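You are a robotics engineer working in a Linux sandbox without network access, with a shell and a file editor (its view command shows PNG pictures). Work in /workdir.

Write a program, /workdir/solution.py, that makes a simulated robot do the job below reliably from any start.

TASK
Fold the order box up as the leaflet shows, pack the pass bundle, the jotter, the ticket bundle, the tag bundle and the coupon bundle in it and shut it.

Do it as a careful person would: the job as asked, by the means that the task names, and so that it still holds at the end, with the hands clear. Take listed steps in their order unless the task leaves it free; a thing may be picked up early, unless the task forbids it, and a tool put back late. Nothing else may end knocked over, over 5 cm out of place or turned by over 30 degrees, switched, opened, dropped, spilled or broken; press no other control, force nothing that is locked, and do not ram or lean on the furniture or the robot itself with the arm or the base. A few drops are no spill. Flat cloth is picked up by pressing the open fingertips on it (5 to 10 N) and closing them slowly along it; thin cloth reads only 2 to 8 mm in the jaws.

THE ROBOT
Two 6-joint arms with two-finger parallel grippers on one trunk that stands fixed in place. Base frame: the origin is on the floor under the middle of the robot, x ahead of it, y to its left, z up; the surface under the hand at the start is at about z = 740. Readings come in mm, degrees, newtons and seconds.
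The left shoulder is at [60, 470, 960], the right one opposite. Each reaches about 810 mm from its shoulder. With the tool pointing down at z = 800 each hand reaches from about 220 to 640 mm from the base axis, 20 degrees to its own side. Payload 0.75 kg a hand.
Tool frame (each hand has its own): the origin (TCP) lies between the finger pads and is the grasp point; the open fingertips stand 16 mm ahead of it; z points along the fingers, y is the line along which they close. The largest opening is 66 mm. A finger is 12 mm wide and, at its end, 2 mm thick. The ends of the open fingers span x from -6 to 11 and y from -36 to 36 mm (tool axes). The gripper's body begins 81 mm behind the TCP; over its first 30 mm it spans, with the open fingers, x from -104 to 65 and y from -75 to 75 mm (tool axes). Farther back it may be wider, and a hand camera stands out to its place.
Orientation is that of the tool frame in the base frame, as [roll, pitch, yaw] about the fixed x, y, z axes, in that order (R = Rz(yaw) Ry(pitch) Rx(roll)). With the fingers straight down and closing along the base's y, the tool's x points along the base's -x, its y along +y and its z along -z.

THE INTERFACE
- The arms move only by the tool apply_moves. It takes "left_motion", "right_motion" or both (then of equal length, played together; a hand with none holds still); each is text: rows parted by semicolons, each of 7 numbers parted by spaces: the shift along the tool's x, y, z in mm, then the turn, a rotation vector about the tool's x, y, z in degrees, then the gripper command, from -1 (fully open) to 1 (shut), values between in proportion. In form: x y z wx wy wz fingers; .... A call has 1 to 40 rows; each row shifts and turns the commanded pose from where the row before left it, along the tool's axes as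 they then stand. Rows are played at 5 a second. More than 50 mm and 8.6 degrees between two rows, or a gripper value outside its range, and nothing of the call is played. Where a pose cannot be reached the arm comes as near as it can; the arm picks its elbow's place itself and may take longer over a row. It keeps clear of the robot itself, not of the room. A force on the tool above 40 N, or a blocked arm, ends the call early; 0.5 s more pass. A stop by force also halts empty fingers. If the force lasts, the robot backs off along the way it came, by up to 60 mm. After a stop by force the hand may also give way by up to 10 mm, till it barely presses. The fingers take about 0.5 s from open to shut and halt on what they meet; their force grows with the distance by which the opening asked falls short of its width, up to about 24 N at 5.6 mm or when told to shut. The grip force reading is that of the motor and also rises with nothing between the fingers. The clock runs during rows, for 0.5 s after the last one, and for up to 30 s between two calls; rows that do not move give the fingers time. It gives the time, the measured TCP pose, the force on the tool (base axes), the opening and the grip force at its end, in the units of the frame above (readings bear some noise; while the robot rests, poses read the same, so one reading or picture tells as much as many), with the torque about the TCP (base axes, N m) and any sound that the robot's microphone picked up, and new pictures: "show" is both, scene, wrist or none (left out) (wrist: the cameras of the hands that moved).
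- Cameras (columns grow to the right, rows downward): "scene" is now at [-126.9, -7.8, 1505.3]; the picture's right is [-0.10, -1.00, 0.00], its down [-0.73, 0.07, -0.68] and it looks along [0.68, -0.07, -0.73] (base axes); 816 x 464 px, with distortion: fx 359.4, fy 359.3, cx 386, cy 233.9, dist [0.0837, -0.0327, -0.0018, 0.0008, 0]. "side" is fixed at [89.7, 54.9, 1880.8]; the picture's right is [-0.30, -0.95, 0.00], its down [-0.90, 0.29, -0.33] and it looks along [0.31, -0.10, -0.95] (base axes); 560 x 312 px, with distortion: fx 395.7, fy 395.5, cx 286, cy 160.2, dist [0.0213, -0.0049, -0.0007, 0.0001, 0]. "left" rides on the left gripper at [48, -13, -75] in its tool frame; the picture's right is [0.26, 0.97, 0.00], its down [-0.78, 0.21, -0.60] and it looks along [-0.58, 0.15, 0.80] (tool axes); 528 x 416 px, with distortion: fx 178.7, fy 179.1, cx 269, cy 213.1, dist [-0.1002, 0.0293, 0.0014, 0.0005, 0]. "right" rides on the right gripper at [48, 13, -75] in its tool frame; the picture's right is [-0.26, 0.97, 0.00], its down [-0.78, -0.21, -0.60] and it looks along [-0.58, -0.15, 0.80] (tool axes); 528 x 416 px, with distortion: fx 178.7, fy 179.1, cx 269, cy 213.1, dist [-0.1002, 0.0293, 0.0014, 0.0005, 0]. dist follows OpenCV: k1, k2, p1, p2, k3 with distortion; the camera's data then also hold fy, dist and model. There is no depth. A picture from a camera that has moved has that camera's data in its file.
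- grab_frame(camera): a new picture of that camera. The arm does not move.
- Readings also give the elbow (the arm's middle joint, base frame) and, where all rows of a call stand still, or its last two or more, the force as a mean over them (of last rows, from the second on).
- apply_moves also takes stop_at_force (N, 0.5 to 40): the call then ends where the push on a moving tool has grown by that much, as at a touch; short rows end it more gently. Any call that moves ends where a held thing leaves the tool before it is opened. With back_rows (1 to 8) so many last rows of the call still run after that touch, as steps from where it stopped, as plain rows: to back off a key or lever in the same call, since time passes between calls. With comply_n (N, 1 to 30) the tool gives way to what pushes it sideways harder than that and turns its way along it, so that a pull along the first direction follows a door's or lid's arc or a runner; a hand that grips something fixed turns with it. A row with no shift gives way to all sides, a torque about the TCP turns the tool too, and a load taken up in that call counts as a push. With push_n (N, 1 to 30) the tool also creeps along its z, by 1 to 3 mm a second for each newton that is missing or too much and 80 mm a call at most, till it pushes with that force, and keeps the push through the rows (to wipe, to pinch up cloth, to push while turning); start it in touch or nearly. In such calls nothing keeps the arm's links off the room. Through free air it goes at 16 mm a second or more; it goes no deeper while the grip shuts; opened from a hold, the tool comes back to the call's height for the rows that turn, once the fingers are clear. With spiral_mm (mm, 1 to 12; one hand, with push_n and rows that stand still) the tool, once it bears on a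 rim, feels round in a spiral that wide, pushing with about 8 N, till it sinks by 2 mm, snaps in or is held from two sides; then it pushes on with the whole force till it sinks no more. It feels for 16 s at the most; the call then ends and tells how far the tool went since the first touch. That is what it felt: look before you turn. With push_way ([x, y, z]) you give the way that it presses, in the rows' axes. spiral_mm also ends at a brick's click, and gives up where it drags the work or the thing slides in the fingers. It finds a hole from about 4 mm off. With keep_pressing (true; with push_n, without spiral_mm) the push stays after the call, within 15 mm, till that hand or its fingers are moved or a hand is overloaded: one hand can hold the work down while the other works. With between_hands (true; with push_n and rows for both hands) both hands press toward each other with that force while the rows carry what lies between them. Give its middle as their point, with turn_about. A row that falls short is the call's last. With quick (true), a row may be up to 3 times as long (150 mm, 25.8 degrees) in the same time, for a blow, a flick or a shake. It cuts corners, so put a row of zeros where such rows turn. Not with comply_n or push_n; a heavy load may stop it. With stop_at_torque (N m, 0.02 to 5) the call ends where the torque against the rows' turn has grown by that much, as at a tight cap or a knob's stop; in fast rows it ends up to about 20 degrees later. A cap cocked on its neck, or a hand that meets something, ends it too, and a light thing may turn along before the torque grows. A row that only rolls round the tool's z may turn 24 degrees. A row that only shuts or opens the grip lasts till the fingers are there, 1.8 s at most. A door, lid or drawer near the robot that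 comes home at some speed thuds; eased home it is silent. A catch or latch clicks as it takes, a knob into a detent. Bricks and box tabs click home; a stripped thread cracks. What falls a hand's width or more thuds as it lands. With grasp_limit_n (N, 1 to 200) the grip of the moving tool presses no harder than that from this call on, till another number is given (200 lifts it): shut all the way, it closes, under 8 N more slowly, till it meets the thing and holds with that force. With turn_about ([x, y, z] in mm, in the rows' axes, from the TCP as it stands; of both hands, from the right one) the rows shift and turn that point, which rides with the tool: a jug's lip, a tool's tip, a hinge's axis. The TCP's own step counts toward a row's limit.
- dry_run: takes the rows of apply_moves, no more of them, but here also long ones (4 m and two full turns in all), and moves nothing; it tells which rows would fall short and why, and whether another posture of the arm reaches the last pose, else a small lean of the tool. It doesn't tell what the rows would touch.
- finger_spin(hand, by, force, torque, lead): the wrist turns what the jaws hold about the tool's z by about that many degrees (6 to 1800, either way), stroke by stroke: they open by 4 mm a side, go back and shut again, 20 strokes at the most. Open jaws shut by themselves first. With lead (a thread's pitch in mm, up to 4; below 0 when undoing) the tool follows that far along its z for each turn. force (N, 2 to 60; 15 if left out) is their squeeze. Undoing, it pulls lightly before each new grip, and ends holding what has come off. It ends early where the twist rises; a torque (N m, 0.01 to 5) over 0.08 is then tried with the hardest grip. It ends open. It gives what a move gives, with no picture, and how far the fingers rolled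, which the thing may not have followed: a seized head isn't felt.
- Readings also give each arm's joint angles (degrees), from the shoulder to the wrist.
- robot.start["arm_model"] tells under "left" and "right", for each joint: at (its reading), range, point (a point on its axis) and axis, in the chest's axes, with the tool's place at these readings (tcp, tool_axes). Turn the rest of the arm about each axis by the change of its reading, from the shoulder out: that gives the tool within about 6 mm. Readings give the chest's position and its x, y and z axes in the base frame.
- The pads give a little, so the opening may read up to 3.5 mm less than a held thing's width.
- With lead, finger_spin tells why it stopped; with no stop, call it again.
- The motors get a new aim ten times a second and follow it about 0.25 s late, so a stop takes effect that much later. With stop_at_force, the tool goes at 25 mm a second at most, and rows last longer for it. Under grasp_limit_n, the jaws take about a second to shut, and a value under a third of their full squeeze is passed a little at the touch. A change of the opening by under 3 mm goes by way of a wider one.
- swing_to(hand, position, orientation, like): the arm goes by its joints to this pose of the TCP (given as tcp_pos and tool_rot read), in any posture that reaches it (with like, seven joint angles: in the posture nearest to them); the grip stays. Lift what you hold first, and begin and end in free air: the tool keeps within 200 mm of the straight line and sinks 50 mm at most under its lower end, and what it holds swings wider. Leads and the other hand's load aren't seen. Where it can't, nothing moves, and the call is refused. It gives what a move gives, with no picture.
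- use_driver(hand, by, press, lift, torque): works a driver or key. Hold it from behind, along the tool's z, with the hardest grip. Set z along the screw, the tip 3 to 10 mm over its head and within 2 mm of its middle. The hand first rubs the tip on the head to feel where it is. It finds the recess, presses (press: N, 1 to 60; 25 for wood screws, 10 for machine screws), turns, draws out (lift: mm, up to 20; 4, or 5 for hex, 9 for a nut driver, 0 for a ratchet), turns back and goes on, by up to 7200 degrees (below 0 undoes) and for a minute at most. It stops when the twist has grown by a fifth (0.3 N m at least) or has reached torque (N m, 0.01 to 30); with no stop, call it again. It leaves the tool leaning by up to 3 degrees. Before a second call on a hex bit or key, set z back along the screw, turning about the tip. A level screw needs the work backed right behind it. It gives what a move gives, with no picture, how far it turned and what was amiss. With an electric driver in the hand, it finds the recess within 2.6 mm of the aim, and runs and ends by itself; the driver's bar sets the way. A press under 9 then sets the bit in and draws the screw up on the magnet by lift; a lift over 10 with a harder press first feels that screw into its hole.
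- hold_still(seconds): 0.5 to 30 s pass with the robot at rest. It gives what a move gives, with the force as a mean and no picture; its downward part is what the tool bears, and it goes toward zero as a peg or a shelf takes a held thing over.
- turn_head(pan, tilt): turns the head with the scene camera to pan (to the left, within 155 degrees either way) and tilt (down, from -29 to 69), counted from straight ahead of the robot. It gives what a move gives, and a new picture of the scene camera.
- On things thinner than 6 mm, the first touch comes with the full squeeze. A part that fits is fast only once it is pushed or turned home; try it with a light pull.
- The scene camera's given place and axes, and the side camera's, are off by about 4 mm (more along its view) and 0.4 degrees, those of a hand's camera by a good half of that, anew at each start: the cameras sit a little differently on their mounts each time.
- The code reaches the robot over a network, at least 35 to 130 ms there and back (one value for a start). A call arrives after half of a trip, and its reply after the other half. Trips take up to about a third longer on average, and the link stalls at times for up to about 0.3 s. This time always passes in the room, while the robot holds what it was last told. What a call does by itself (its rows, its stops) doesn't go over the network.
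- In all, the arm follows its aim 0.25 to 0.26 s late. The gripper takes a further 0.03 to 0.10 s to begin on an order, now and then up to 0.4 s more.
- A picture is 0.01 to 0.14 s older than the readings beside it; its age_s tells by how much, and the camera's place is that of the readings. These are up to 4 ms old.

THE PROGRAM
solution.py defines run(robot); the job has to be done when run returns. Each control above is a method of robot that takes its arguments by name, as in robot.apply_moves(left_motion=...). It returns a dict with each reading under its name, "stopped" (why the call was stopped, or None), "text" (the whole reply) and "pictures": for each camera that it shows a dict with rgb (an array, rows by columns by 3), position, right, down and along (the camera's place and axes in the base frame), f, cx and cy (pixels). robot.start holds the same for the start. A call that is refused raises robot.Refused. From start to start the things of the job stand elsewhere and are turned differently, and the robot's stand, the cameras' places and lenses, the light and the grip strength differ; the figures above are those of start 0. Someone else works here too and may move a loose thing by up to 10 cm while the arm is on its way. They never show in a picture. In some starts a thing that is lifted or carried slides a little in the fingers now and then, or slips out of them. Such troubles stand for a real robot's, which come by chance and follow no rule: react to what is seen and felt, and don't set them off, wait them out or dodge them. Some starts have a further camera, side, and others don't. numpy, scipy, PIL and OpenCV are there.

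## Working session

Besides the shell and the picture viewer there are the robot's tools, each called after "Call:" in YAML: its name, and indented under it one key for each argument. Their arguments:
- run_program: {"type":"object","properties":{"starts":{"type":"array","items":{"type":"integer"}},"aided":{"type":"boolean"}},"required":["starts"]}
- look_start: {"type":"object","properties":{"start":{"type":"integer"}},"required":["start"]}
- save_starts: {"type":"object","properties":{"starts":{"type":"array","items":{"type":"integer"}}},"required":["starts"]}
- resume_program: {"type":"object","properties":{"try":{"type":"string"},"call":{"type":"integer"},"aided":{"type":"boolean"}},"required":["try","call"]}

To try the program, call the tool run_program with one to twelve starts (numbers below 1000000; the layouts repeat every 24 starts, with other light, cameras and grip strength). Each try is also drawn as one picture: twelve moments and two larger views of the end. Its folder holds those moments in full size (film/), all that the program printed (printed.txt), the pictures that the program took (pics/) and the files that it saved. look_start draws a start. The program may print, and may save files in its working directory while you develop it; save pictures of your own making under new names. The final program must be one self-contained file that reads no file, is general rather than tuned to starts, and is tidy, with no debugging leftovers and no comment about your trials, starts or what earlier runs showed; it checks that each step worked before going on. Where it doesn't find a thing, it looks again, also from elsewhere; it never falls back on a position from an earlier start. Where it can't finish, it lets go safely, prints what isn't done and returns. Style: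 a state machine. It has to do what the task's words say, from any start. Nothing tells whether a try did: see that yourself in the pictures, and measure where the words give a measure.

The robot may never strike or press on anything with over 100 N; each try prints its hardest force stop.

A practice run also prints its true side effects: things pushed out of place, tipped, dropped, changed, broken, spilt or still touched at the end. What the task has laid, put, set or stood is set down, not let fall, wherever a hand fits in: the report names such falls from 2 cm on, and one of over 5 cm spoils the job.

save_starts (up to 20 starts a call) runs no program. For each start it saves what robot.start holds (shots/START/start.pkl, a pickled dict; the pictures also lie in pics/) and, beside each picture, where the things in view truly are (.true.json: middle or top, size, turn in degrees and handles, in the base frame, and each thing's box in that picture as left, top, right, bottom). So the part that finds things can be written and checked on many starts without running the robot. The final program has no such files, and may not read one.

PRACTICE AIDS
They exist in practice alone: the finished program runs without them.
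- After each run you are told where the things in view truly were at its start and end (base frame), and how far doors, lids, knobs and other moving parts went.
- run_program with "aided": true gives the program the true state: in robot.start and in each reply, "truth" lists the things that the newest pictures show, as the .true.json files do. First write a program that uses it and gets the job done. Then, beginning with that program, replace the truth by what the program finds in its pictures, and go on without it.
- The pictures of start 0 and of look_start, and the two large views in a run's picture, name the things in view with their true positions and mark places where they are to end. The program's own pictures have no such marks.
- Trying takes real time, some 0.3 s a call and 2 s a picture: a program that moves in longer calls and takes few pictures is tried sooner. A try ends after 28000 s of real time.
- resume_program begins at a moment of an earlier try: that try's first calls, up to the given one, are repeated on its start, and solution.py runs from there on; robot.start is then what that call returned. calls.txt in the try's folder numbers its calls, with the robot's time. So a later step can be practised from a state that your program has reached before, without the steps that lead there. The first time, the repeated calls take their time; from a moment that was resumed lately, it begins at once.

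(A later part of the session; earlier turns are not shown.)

View /workdir/pics/all0.png

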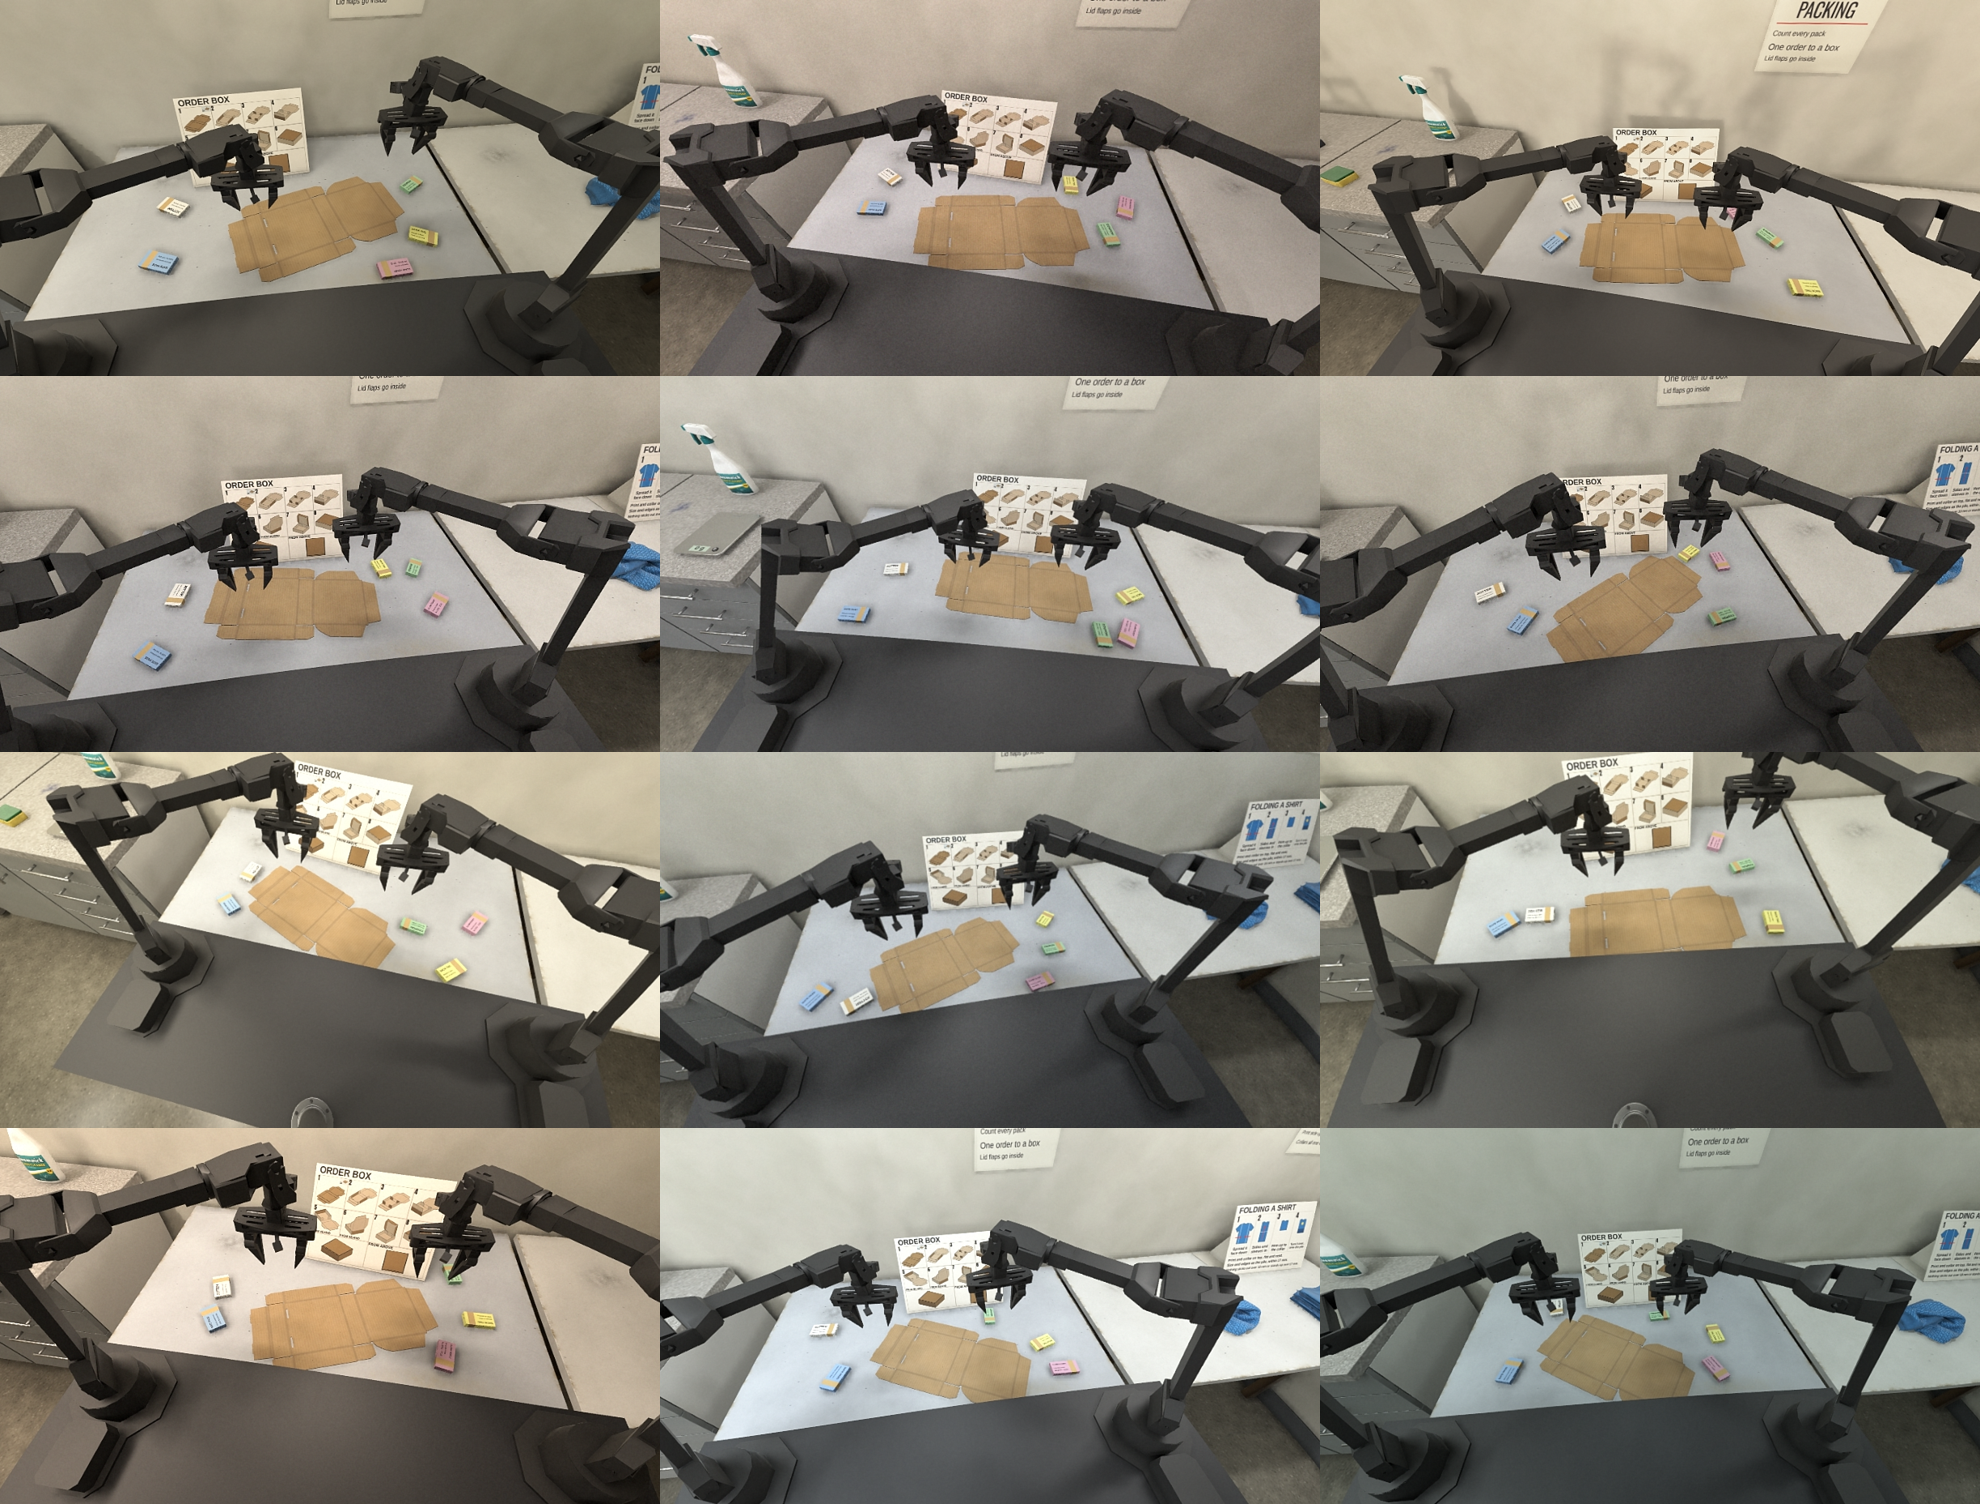

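```bash
cd /workdir; cat > solution.py <<'E'
import numpy as np, pickle
from scipy.spatial.transform import Rotation as Rot
def rpy(a): return Rot.from_euler('xyz',a,degrees=True).as_matrix()
DOWN=np.diag([-1.,1,-1])
def run(robot):
    st=robot.start
    cmd={h:[np.array(st[h+'_tcp_pos']),rpy(st[h+'_tool_rot'])] for h in('left','right')}
    def go(h,p,R,g=-1,show=None):
        p0,R0=cmd[h]; p=np.array(p,float)
        rv=Rot.from_matrix(R0.T@R).as_rotvec()
        n=int(max(np.linalg.norm(p-p0)/30,np.degrees(np.linalg.norm(rv))/8,1))+1
        rows=[];Rc=R0
        for i in range(n):
            d=Rc.T@(p-p0)/n
            rows.append(' '.join('%.3f'%v for v in [*d,*np.degrees(rv/n),g]))
            Rc=Rc@Rot.from_rotvec(rv/n).as_matrix()
        kw={h+'_motion':';'.join(rows)}
        if show: kw['show']=show
        r=robot.apply_moves(**kw)
        cmd[h]=[p,R]
        print(h,p,'->',r[h+'_tcp_pos'],r[h+'_tool_rot'],r[h+'_wrist_force'],r['t'],r['stopped'])
        return r
    ry=lambda a:Rot.from_euler('y',a,degrees=True).as_matrix()
    rz=lambda a:Rot.from_euler('z',a,degrees=True).as_matrix()
    r=go('right',[350,-450,1050],DOWN); print(r['text'])
    go('left',[350,450,1050],DOWN,show='scene')
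    robot.turn_head(pan=0,tilt=20)
    robot.turn_head(pan=0,tilt=47)
    go('left',[450,130,900],ry(-20)@DOWN,show='both')
    go('left',[560,130,880],ry(-20)@DOWN,show='both')
    go('left',[620,160,880],ry(-20)@DOWN,show='wrist')
    go('left',[620,60,880],ry(-20)@DOWN,show='wrist')
    go('left',[350,100,900],ry(30)@DOWN,show='both')
    go('left',[350,-60,900],ry(30)@DOWN,show='both')
    go('left',[300,60,1100],rz(-90)@DOWN,show='both')
    go('left',[300,60,1100],rz(-90)@DOWN,g=1,show='both')
    go('left',[300,60,1100],DOWN,g=1,show='both')
    for i in range(3):
        go('left',[300,60,1100],DOWN,g=1)
E
```

```text
(no output)
```

Call:
run_program:
  starts: [0]
  aided: true

```text
start 0: the program ran to its end; ended at 29 s after 16 calls; force stops 0; side effects: none; picture: runs/004_start0/film.png
truly, at the start (base frame, mm): order box middle [429.0, -9.0, 741.0], turned -164.0 degrees; pass bundle middle [344.0, 384.0, 748.0], turned 69.0 degrees; order box inside top [430.0, -11.0, 743.0], turned -164.0 degrees; jotter middle [547.0, 389.0, 748.0], turned 61.0 degrees; ticket bundle middle [256.0, -279.0, 748.0], turned 95.0 degrees; tag bundle middle [353.0, -396.0, 748.0], turned -115.0 degrees; coupon bundle middle [571.0, -435.0, 748.0], turned -55.0 degrees; order box front wall middle [397.0, 103.0, 741.0], turned to -0.0 degrees (shut 90.0, open 0.0); order box right front ear middle [279.0, 70.0, 741.0], turned to -0.0 degrees (shut 90.0, open 0.0); order box wall top middle [389.0, 131.0, 741.0], turned to -0.0 degrees (shut 90.0, open 0.0); order box inner wall middle [381.0, 158.0, 741.0], turned to -0.0 degrees (shut 90.0, open 0.0); order box right side middle [312.0, -43.0, 741.0], turned to 0.0 degrees (shut 90.0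, open 0.0); order box left front ear middle [514.0, 137.0, 741.0], turned to -0.0 degrees (shut 90.0, open 0.0); order box right lid wing middle [386.0, -264.0, 741.0], turned to 0.0 degrees (shut 90.0, open 0.0); order box lid middle [493.0, -230.0, 741.0], turned to 0.0 degrees (shut 90.0, open 0.0); order box lid flap middle [522.0, -333.0, 741.0], turned to 0.0 degrees (shut 90.0, open 0.0)
truly, at the end (base frame, mm): order box middle [429.0, -9.0, 741.0], turned -164.0 degrees; pass bundle middle [344.0, 384.0, 748.0], turned 69.0 degrees; order box inside top [430.0, -11.0, 743.0], turned -164.0 degrees; jotter middle [547.0, 389.0, 748.0], turned 61.0 degrees; ticket bundle middle [256.0, -279.0, 748.0], turned 95.0 degrees; tag bundle middle [353.0, -396.0, 748.0], turned -115.0 degrees; coupon bundle middle [571.0, -435.0, 748.0], turned -55.0 degrees; order box right front ear middle [279.0, 70.0, 741.0], turned to -0.0 degrees (shut 90.0, open 0.0); order box right lid wing middle [386.0, -264.0, 741.0], turned to 0.0 degrees (shut 90.0, open 0.0); order box inner wall middle [381.0, 158.0, 741.0], turned to -0.0 degrees (shut 90.0, open 0.0); order box wall top middle [389.0, 131.0, 741.0], turned to -0.0 degrees (shut 90.0, open 0.0); order box front wall middle [397.0, 103.0, 741.0], turned to -0.0 degrees (shut 90.0, open 0.0); order box lid flap middle [522.0, -333.0, 741.0], turned to 0.0 degrees (shut 90.0, open 0.0); order box right side middle [312.0, -43.0, 741.0], turned to 0.0 degrees (shut 90.0, open 0.0); order box lid middle [493.0, -230.0, 741.0], turned to 0.0 degrees (shut 90.0, open 0.0); order box left front ear middle [514.0, 137.0, 741.0], turned to -0.0 degrees (shut 90.0, open 0.0)
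truly, parts that move: order box front wall turns from 90 (shut) to 0 (open) degrees: -0 at the start, -0 to -0 on the way, -0 at the end; order box right front ear turns from 90 (shut) to 0 (open) degrees: -0 at the start, -0 to -0 on the way, -0 at the end; order box wall top turns from 90 (shut) to 0 (open) degrees: -0 at the start, -0 to -0 on the way, -0 at the end; order box inner wall turns from 90 (shut) to 0 (open) degrees: -0 at the start, -0 to -0 on the way, -0 at the end; order box right side turns from 90 (shut) to 0 (open) degrees: 0 at the start, 0 to 0 on the way, 0 at the end; order box left front ear turns from 90 (shut) to 0 (open) degrees: -0 at the start, -0 to -0 on the way, -0 at the end; order box right lid wing turns from 90 (shut) to 0 (open) degrees: 0 at the start, 0 to 0 on the way, 0 at the end; order box lid turns from 90 (shut) to 0 (open) degrees: 0 at the start, 0 to 0 on the way, 0 at the end
right [ 350. -450. 1050.] -> [352.5, -450.1, 1049.8] [179.7, 0.1, 179.9] [4.5, 0.7, 0.7] 1.8 None
t: 1.8
left_tcp_pos: [339.5, 95.1, 978.9]
left_tool_rot: [179.3, -0.5, 179.8]
left_wrist_force: [1.3, -1.4, 0.5]
left_torque: [0.08, 0.08, 0.07]
left_finger_gap: 66.0
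left_grip_force: 0.2
left_joint angles: [53.3, 23.1, 0.0, 73.4, 0.0, 84.3, 53.0]
left_elbow: [163.0, 331.9, 1213.0]
right_tcp_pos: [352.5, -450.1, 1049.8]
right_tool_rot: [179.7, 0.1, 179.9]
right_wrist_force: [4.5, 0.7, 0.7]
right_torque: [-0.05, -0.21, 0.0]
right_finger_gap: 66.0
right_grip_force: 0.1
right_joint angles: [3.6, -12.4, 0.0, 105.5, 0.3, 86.8, 3.7]
right_elbow: [54.0, -470.0, 1266.0]
right joints allow a turn about the tool's z of: [170.0, -170.0]
chest position: [-0.0, -0.2, 959.8]
chest axes: [[1.0, 0.0, 0.0], [0.0, 1.0, 0.0], [0.0, 0.0, 1.0]]
head pan, tilt: [-5.6, 47.0]
left [ 350.  450. 1050.] -> [350.7, 451.6, 1045.6] [-179.3, -0.4, 179.9] [3.2, -0.4, -0.2] 4.9 None
left [450. 130. 900.] -> [446.1, 132.3, 901.5] [179.8, 19.6, -180.0] [-3.7, 4.8, 0.6] 10.8 None
left [560. 130. 880.] -> [558.3, 130.9, 881.3] [-180.0, 19.9, -179.8] [-6.3, 5.2, -0.4] 12.2 None
left [620. 160. 880.] -> [619.5, 161.1, 882.1] [-179.9, 19.8, -179.8] [-9.7, 5.4, -1.2] 13.5 None
left [620.  60. 880.] -> [618.4, 131.7, 883.5] [-179.7, 19.8, 179.9] [-1.3, -0.2, 1.1] 14.5 None
left [350. 100. 900.] -> [352.2, 173.4, 892.5] [179.5, -30.2, -179.7] [5.8, -4.3, -0.8] 17.0 None
left [350. -60. 900.] -> [349.9, 19.9, 901.5] [-179.8, -29.4, 179.9] [-4.2, 4.8, 1.8] 18.8 None
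left [ 300.   60. 1100.] -> [298.7, 138.0, 1095.1] [-179.5, -0.3, 90.1] [3.9, -5.3, 2.7] 21.8 None
left [ 300.   60. 1100.] -> [299.9, 138.5, 1095.1] [-179.9, -0.4, 90.2] [2.8, -5.6, 2.1] 23.2 None
left [ 300.   60. 1100.] -> [299.8, 138.7, 1095.4] [179.6, -0.1, 179.8] [0.2, -0.9, -0.7] 26.1 None
left [ 300.   60. 1100.] -> [299.8, 138.7, 1095.6] [179.6, 0.0, 179.8] [1.1, -1.6, -1.1] 27.1 None
left [ 300.   60. 1100.] -> [299.4, 138.9, 1095.7] [179.6, 0.0, 179.8] [1.2, -2.2, -0.8] 28.1 None
left [ 300.   60. 1100.] -> [299.4, 138.9, 1095.8] [179.6, 0.0, 179.8] [0.7, -1.2, 0.1] 29.0 None
```

```bash
cd /workdir; ls runs/004_start0 runs/004_start0/*/; cat runs/004_start0/calls.txt | cut -c1-200
```

```text
runs/004_start0:
calls.txt
film
film.png
pics
printed.txt
solution.py

runs/004_start0/film/:
00_0s.png
01_5s.png
02_6s.png
03_8s.png
04_11s.png
05_12s.png
06_17s.png
07_19s.png
08_22s.png
09_23s.png
10_26s.png
11_29s.png

runs/004_start0/pics/:
000_left.json
000_left.png
000_right.json
000_right.png
000_scene.json
000_scene.png
000_side.json
000_side.png
002_scene.json
002_scene.png
003_scene.json
003_scene.png
004_scene.json
004_scene.png
005_left.json
005_left.png
005_scene.json
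005_scene.png
006_left.json
006_left.png
006_scene.json
006_scene.png
007_left.json
007_left.png
008_left.json
008_left.png
009_left.json
009_left.png
009_scene.json
009_scene.png
010_left.json
010_left.png
010_scene.json
010_scene.png
011_left.json
011_left.png
011_scene.json
011_scene.png
012_left.json
012_left.png
012_scene.json
012_scene.png
013_left.json
013_left.png
013_scene.json
013_scene.png
1 1.8 s apply_moves
2 4.9 s apply_moves
3 6.3 s turn_head
4 7.7 s turn_head
5 10.8 s apply_moves
6 12.2 s apply_moves
7 13.5 s apply_moves
8 14.5 s apply_moves
9 17.0 s apply_moves
10 18.8 s apply_moves
11 21.8 s apply_moves
12 23.2 s apply_moves
13 26.1 s apply_moves
14 27.1 s apply_moves
15 28.1 s apply_moves
16 29.0 s apply_moves
```

View /workdir/runs/004_start0/film.png

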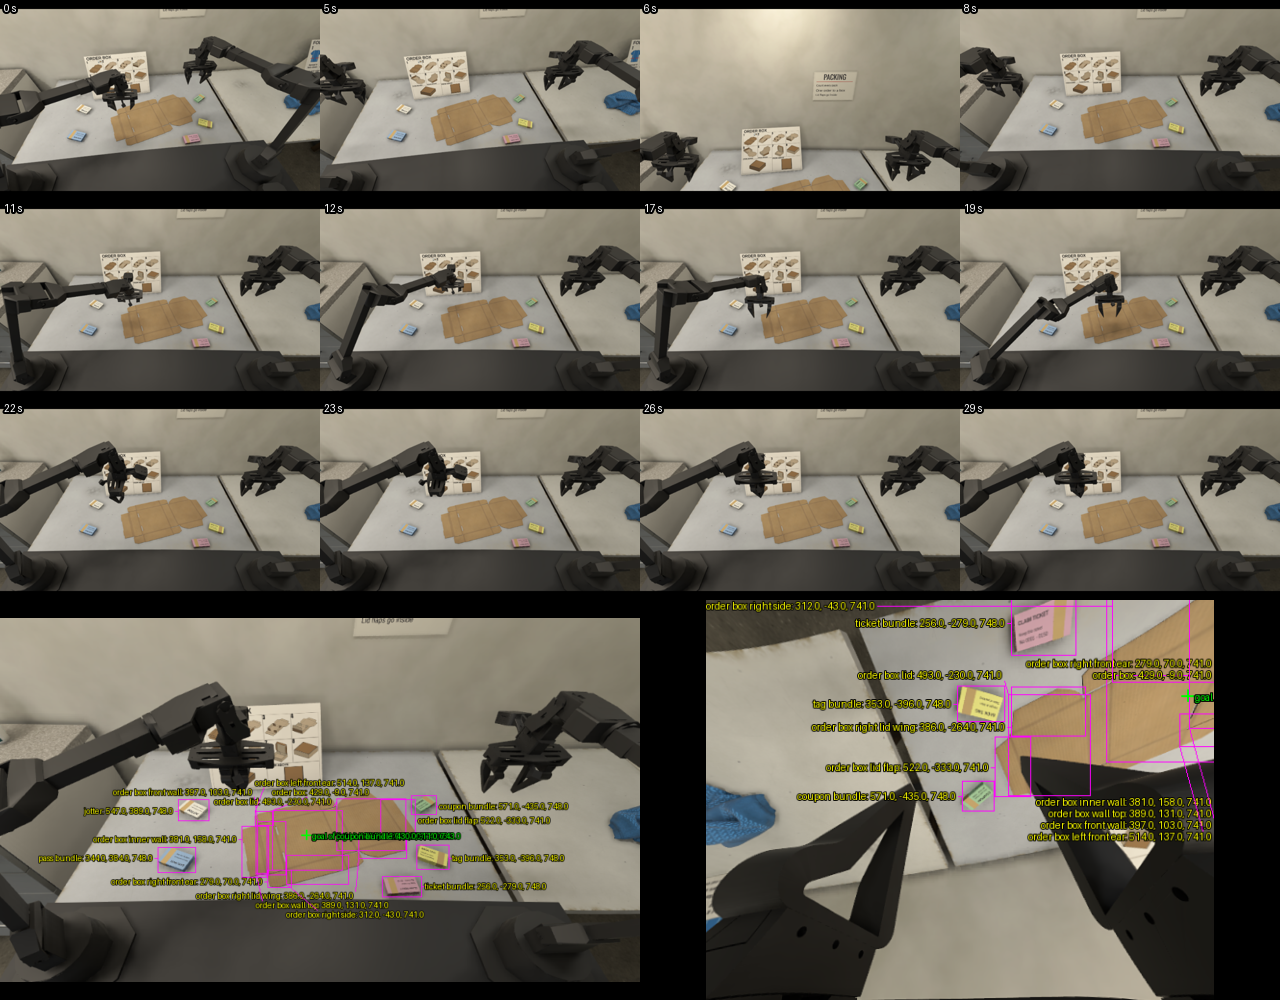

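```bash
cd /workdir; python3 - <<'E'
from PIL import Image
P='runs/004_start0/pics/'
W=Image.new('RGB',(1584,1248))
for i,n in enumerate(['005','006','007','008']):
    im=Image.open(P+n+'_left.png').rotate(180).resize((792,624),Image.LANCZOS)
    W.paste(im,(i%2*792,i//2*624))
W.save('pics/a.png')
a=Image.open(P+'003_scene.png'); print(a.size)
W=Image.new('RGB',(1500,900))
W.paste(a.crop((290,300,480,440)).resize((950,700),Image.LANCZOS),(0,0))
W.paste(a.crop((480,150,610,250)).resize((520,400),Image.LANCZOS),(960,0))
W.save('pics/b.png')
E
```

```text
(816, 464)
```

View /workdir/pics/a.png

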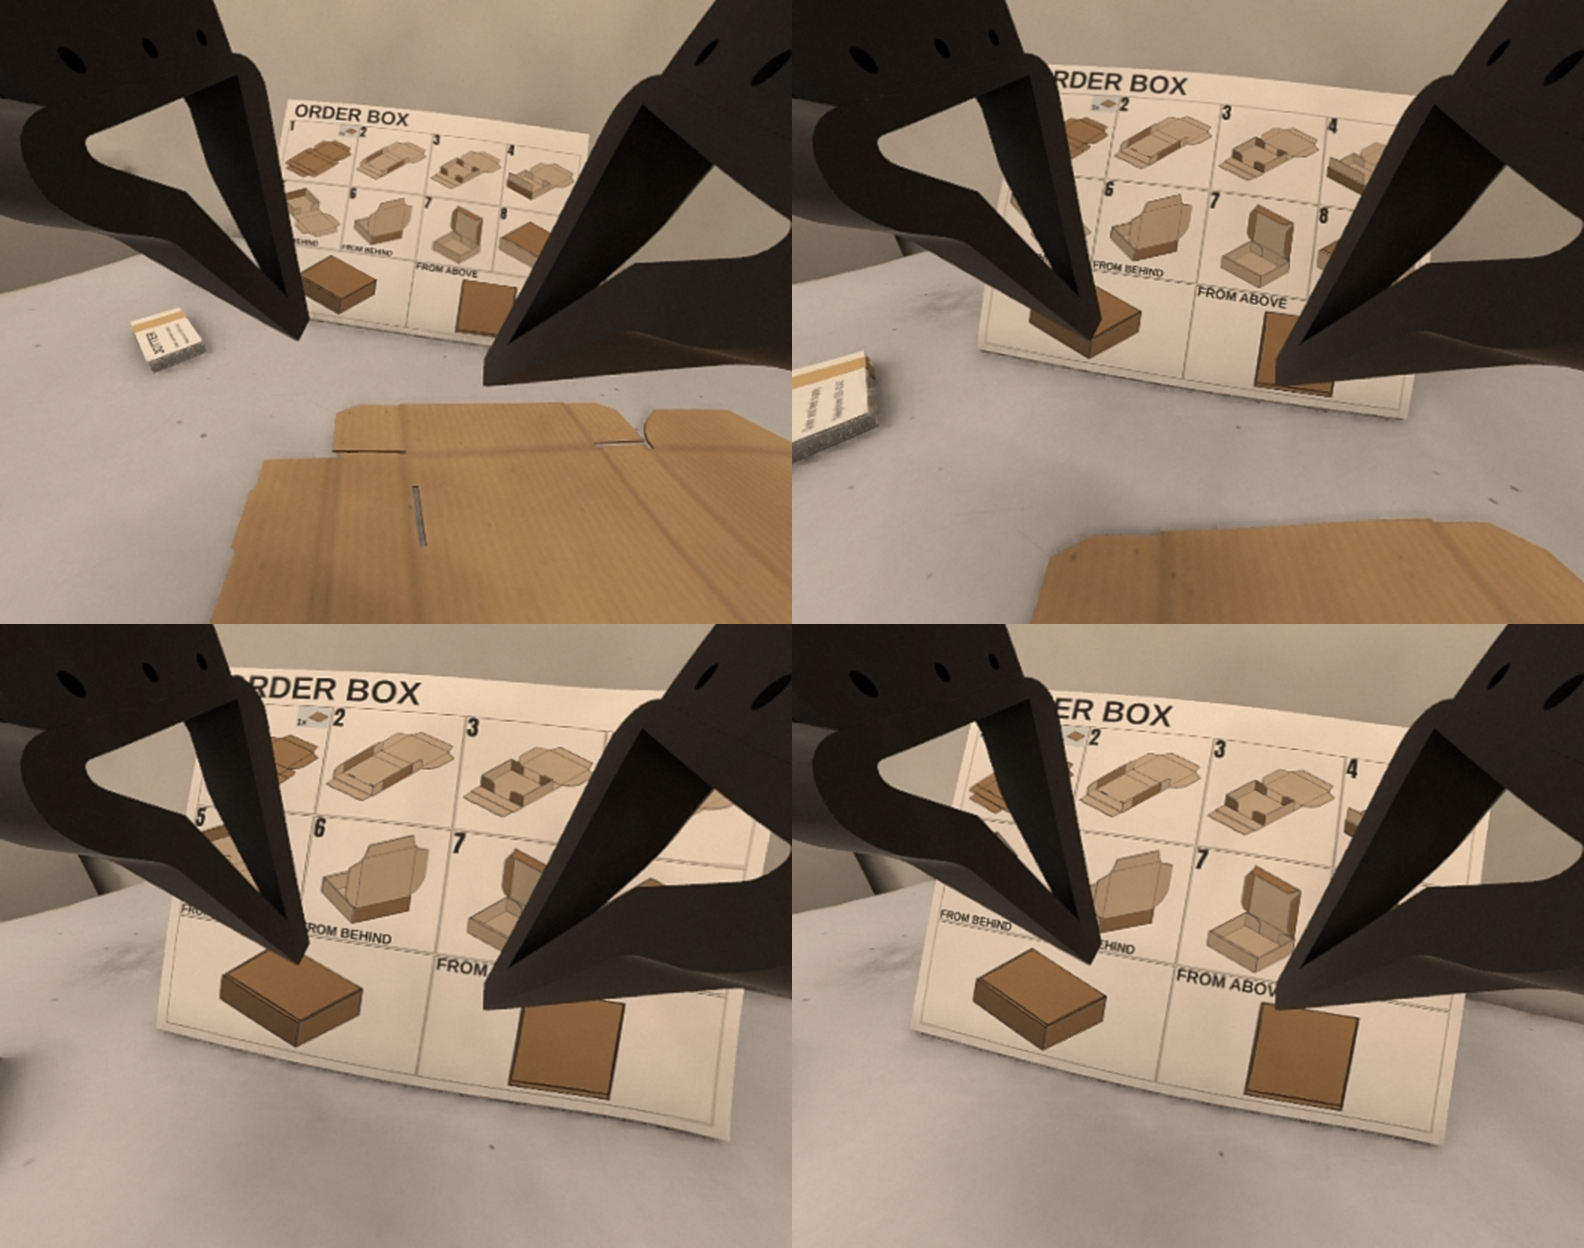

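View /workdir/pics/b.png

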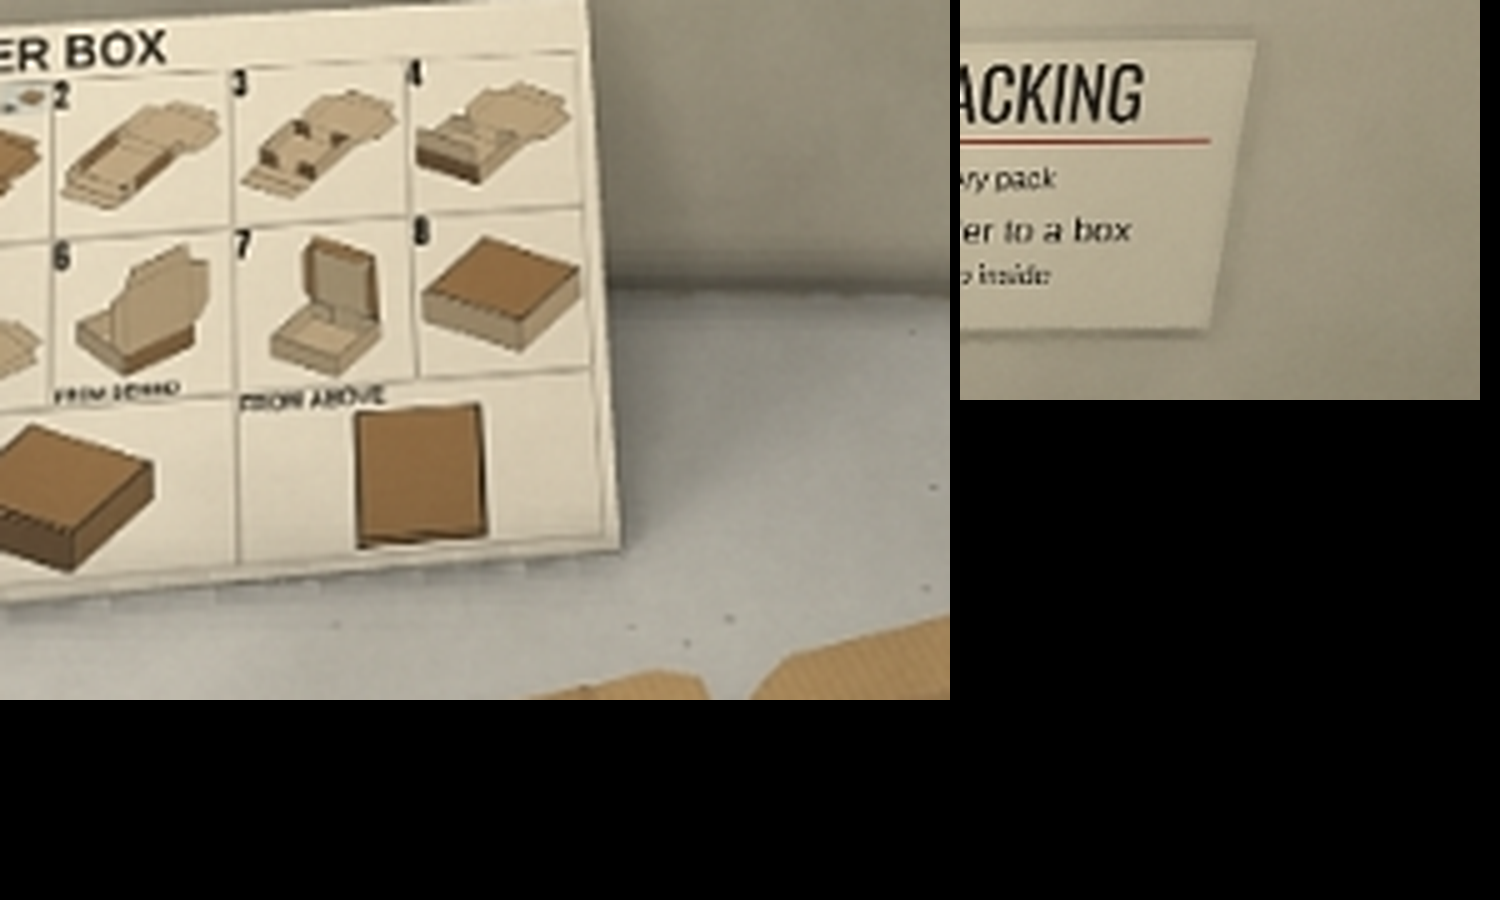

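```bash
cd /workdir; mkdir -p dev; cat > dev/u.py <<'E'
import json, numpy as np, cv2, pickle
from PIL import Image
def loadpic(base):
    c=json.load(open(base+'.json'))
    c={k:(np.array(v) if isinstance(v,list) else v) for k,v in c.items()}
    c['rgb']=np.array(Image.open(base+'.png').convert('RGB'))
    return c
def project(c,P):
    P=np.asarray(P,float); d=P-c['position']
    x=d@c['right'];y=d@c['down'];z=d@c['along']
    z=np.where(z<1,1,z)
    x=x/z;y=y/z;k1,k2,p1,p2,k3=c['dist'];r2=x*x+y*y
    r2=np.minimum(r2,6)
    s=1+k1*r2+k2*r2**2+k3*r2**3
    return np.stack([c['f']*(x*s+2*p1*x*y+p2*(r2+2*x*x))+c['cx'],c['fy']*(y*s+p1*(r2+2*y*y)+2*p2*x*y)+c['cy']],-1)
def rect(c,o,ex,ey,xr,yr,res):
    xs=np.arange(xr[0],xr[1],res);ys=np.arange(yr[0],yr[1],res)
    P=np.array(o)+xs[None,:,None]*np.array(ex)+ys[:,None,None]*np.array(ey)
    uv=project(c,P).astype(np.float32)
    return cv2.remap(c['rgb'],uv[...,0],uv[...,1],cv2.INTER_CUBIC)
def truth(s):
    th={}
    for c in ['scene','left','right','side']:
        try: d=json.load(open(f'/workdir/shots/{s}/pics/000_{c}.true.json'))
        except Exception as e: continue
        for t in d['things']: th[t['name']]=t
    return th
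E
python3 - <<'E'
import sys; sys.path.insert(0,'/workdir/dev')
from u import *
P='/workdir/runs/004_start0/pics/'
a=np.radians(-164); ex=np.array([np.cos(a),np.sin(a),0]); ey=np.array([-np.sin(a),np.cos(a),0])
ims=[]
for n in ['004_scene','009_left','010_left']:
    c=loadpic(P+n)
    im=rect(c,[429,-9,743],ey,ex,(-240,400),(-180,180),0.5).copy()
    for v in range(-200,400,50):
        cv2.line(im,(int((v+240)*2),0),(int((v+240)*2),12),(255,0,0)); cv2.putText(im,str(v),(int((v+240)*2),25),0,0.5,(255,0,0))
    for v in range(-150,180,50):
        cv2.line(im,(0,int((v+180)*2)),(12,int((v+180)*2)),(255,0,0)); cv2.putText(im,str(v),(14,int((v+180)*2)),0,0.5,(255,0,0))
    ims.append(im)
Image.fromarray(np.vstack(ims)).save('/workdir/pics/a.png')
W=Image.new('RGB',(1500,1400))
for i,n in enumerate(['011','012','013']):
    W.paste(Image.open(P+n+'_scene.png').crop((200,90,400,290)).resize((500,500),Image.LANCZOS).point(lambda v:int(255*(v/255)**0.6)),(i*500,0))
W.paste(Image.open(P+'012_left.png').resize((750,590)).point(lambda v:int(255*(v/255)**0.6)),(0,500))
W.paste(Image.open(P+'009_scene.png').crop((200,140,400,340)).resize((700,700),Image.LANCZOS).point(lambda v:int(255*(v/255)**0.6)),(760,500))
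W.save('/workdir/pics/b.png')
E
```

```text
(no output)
```

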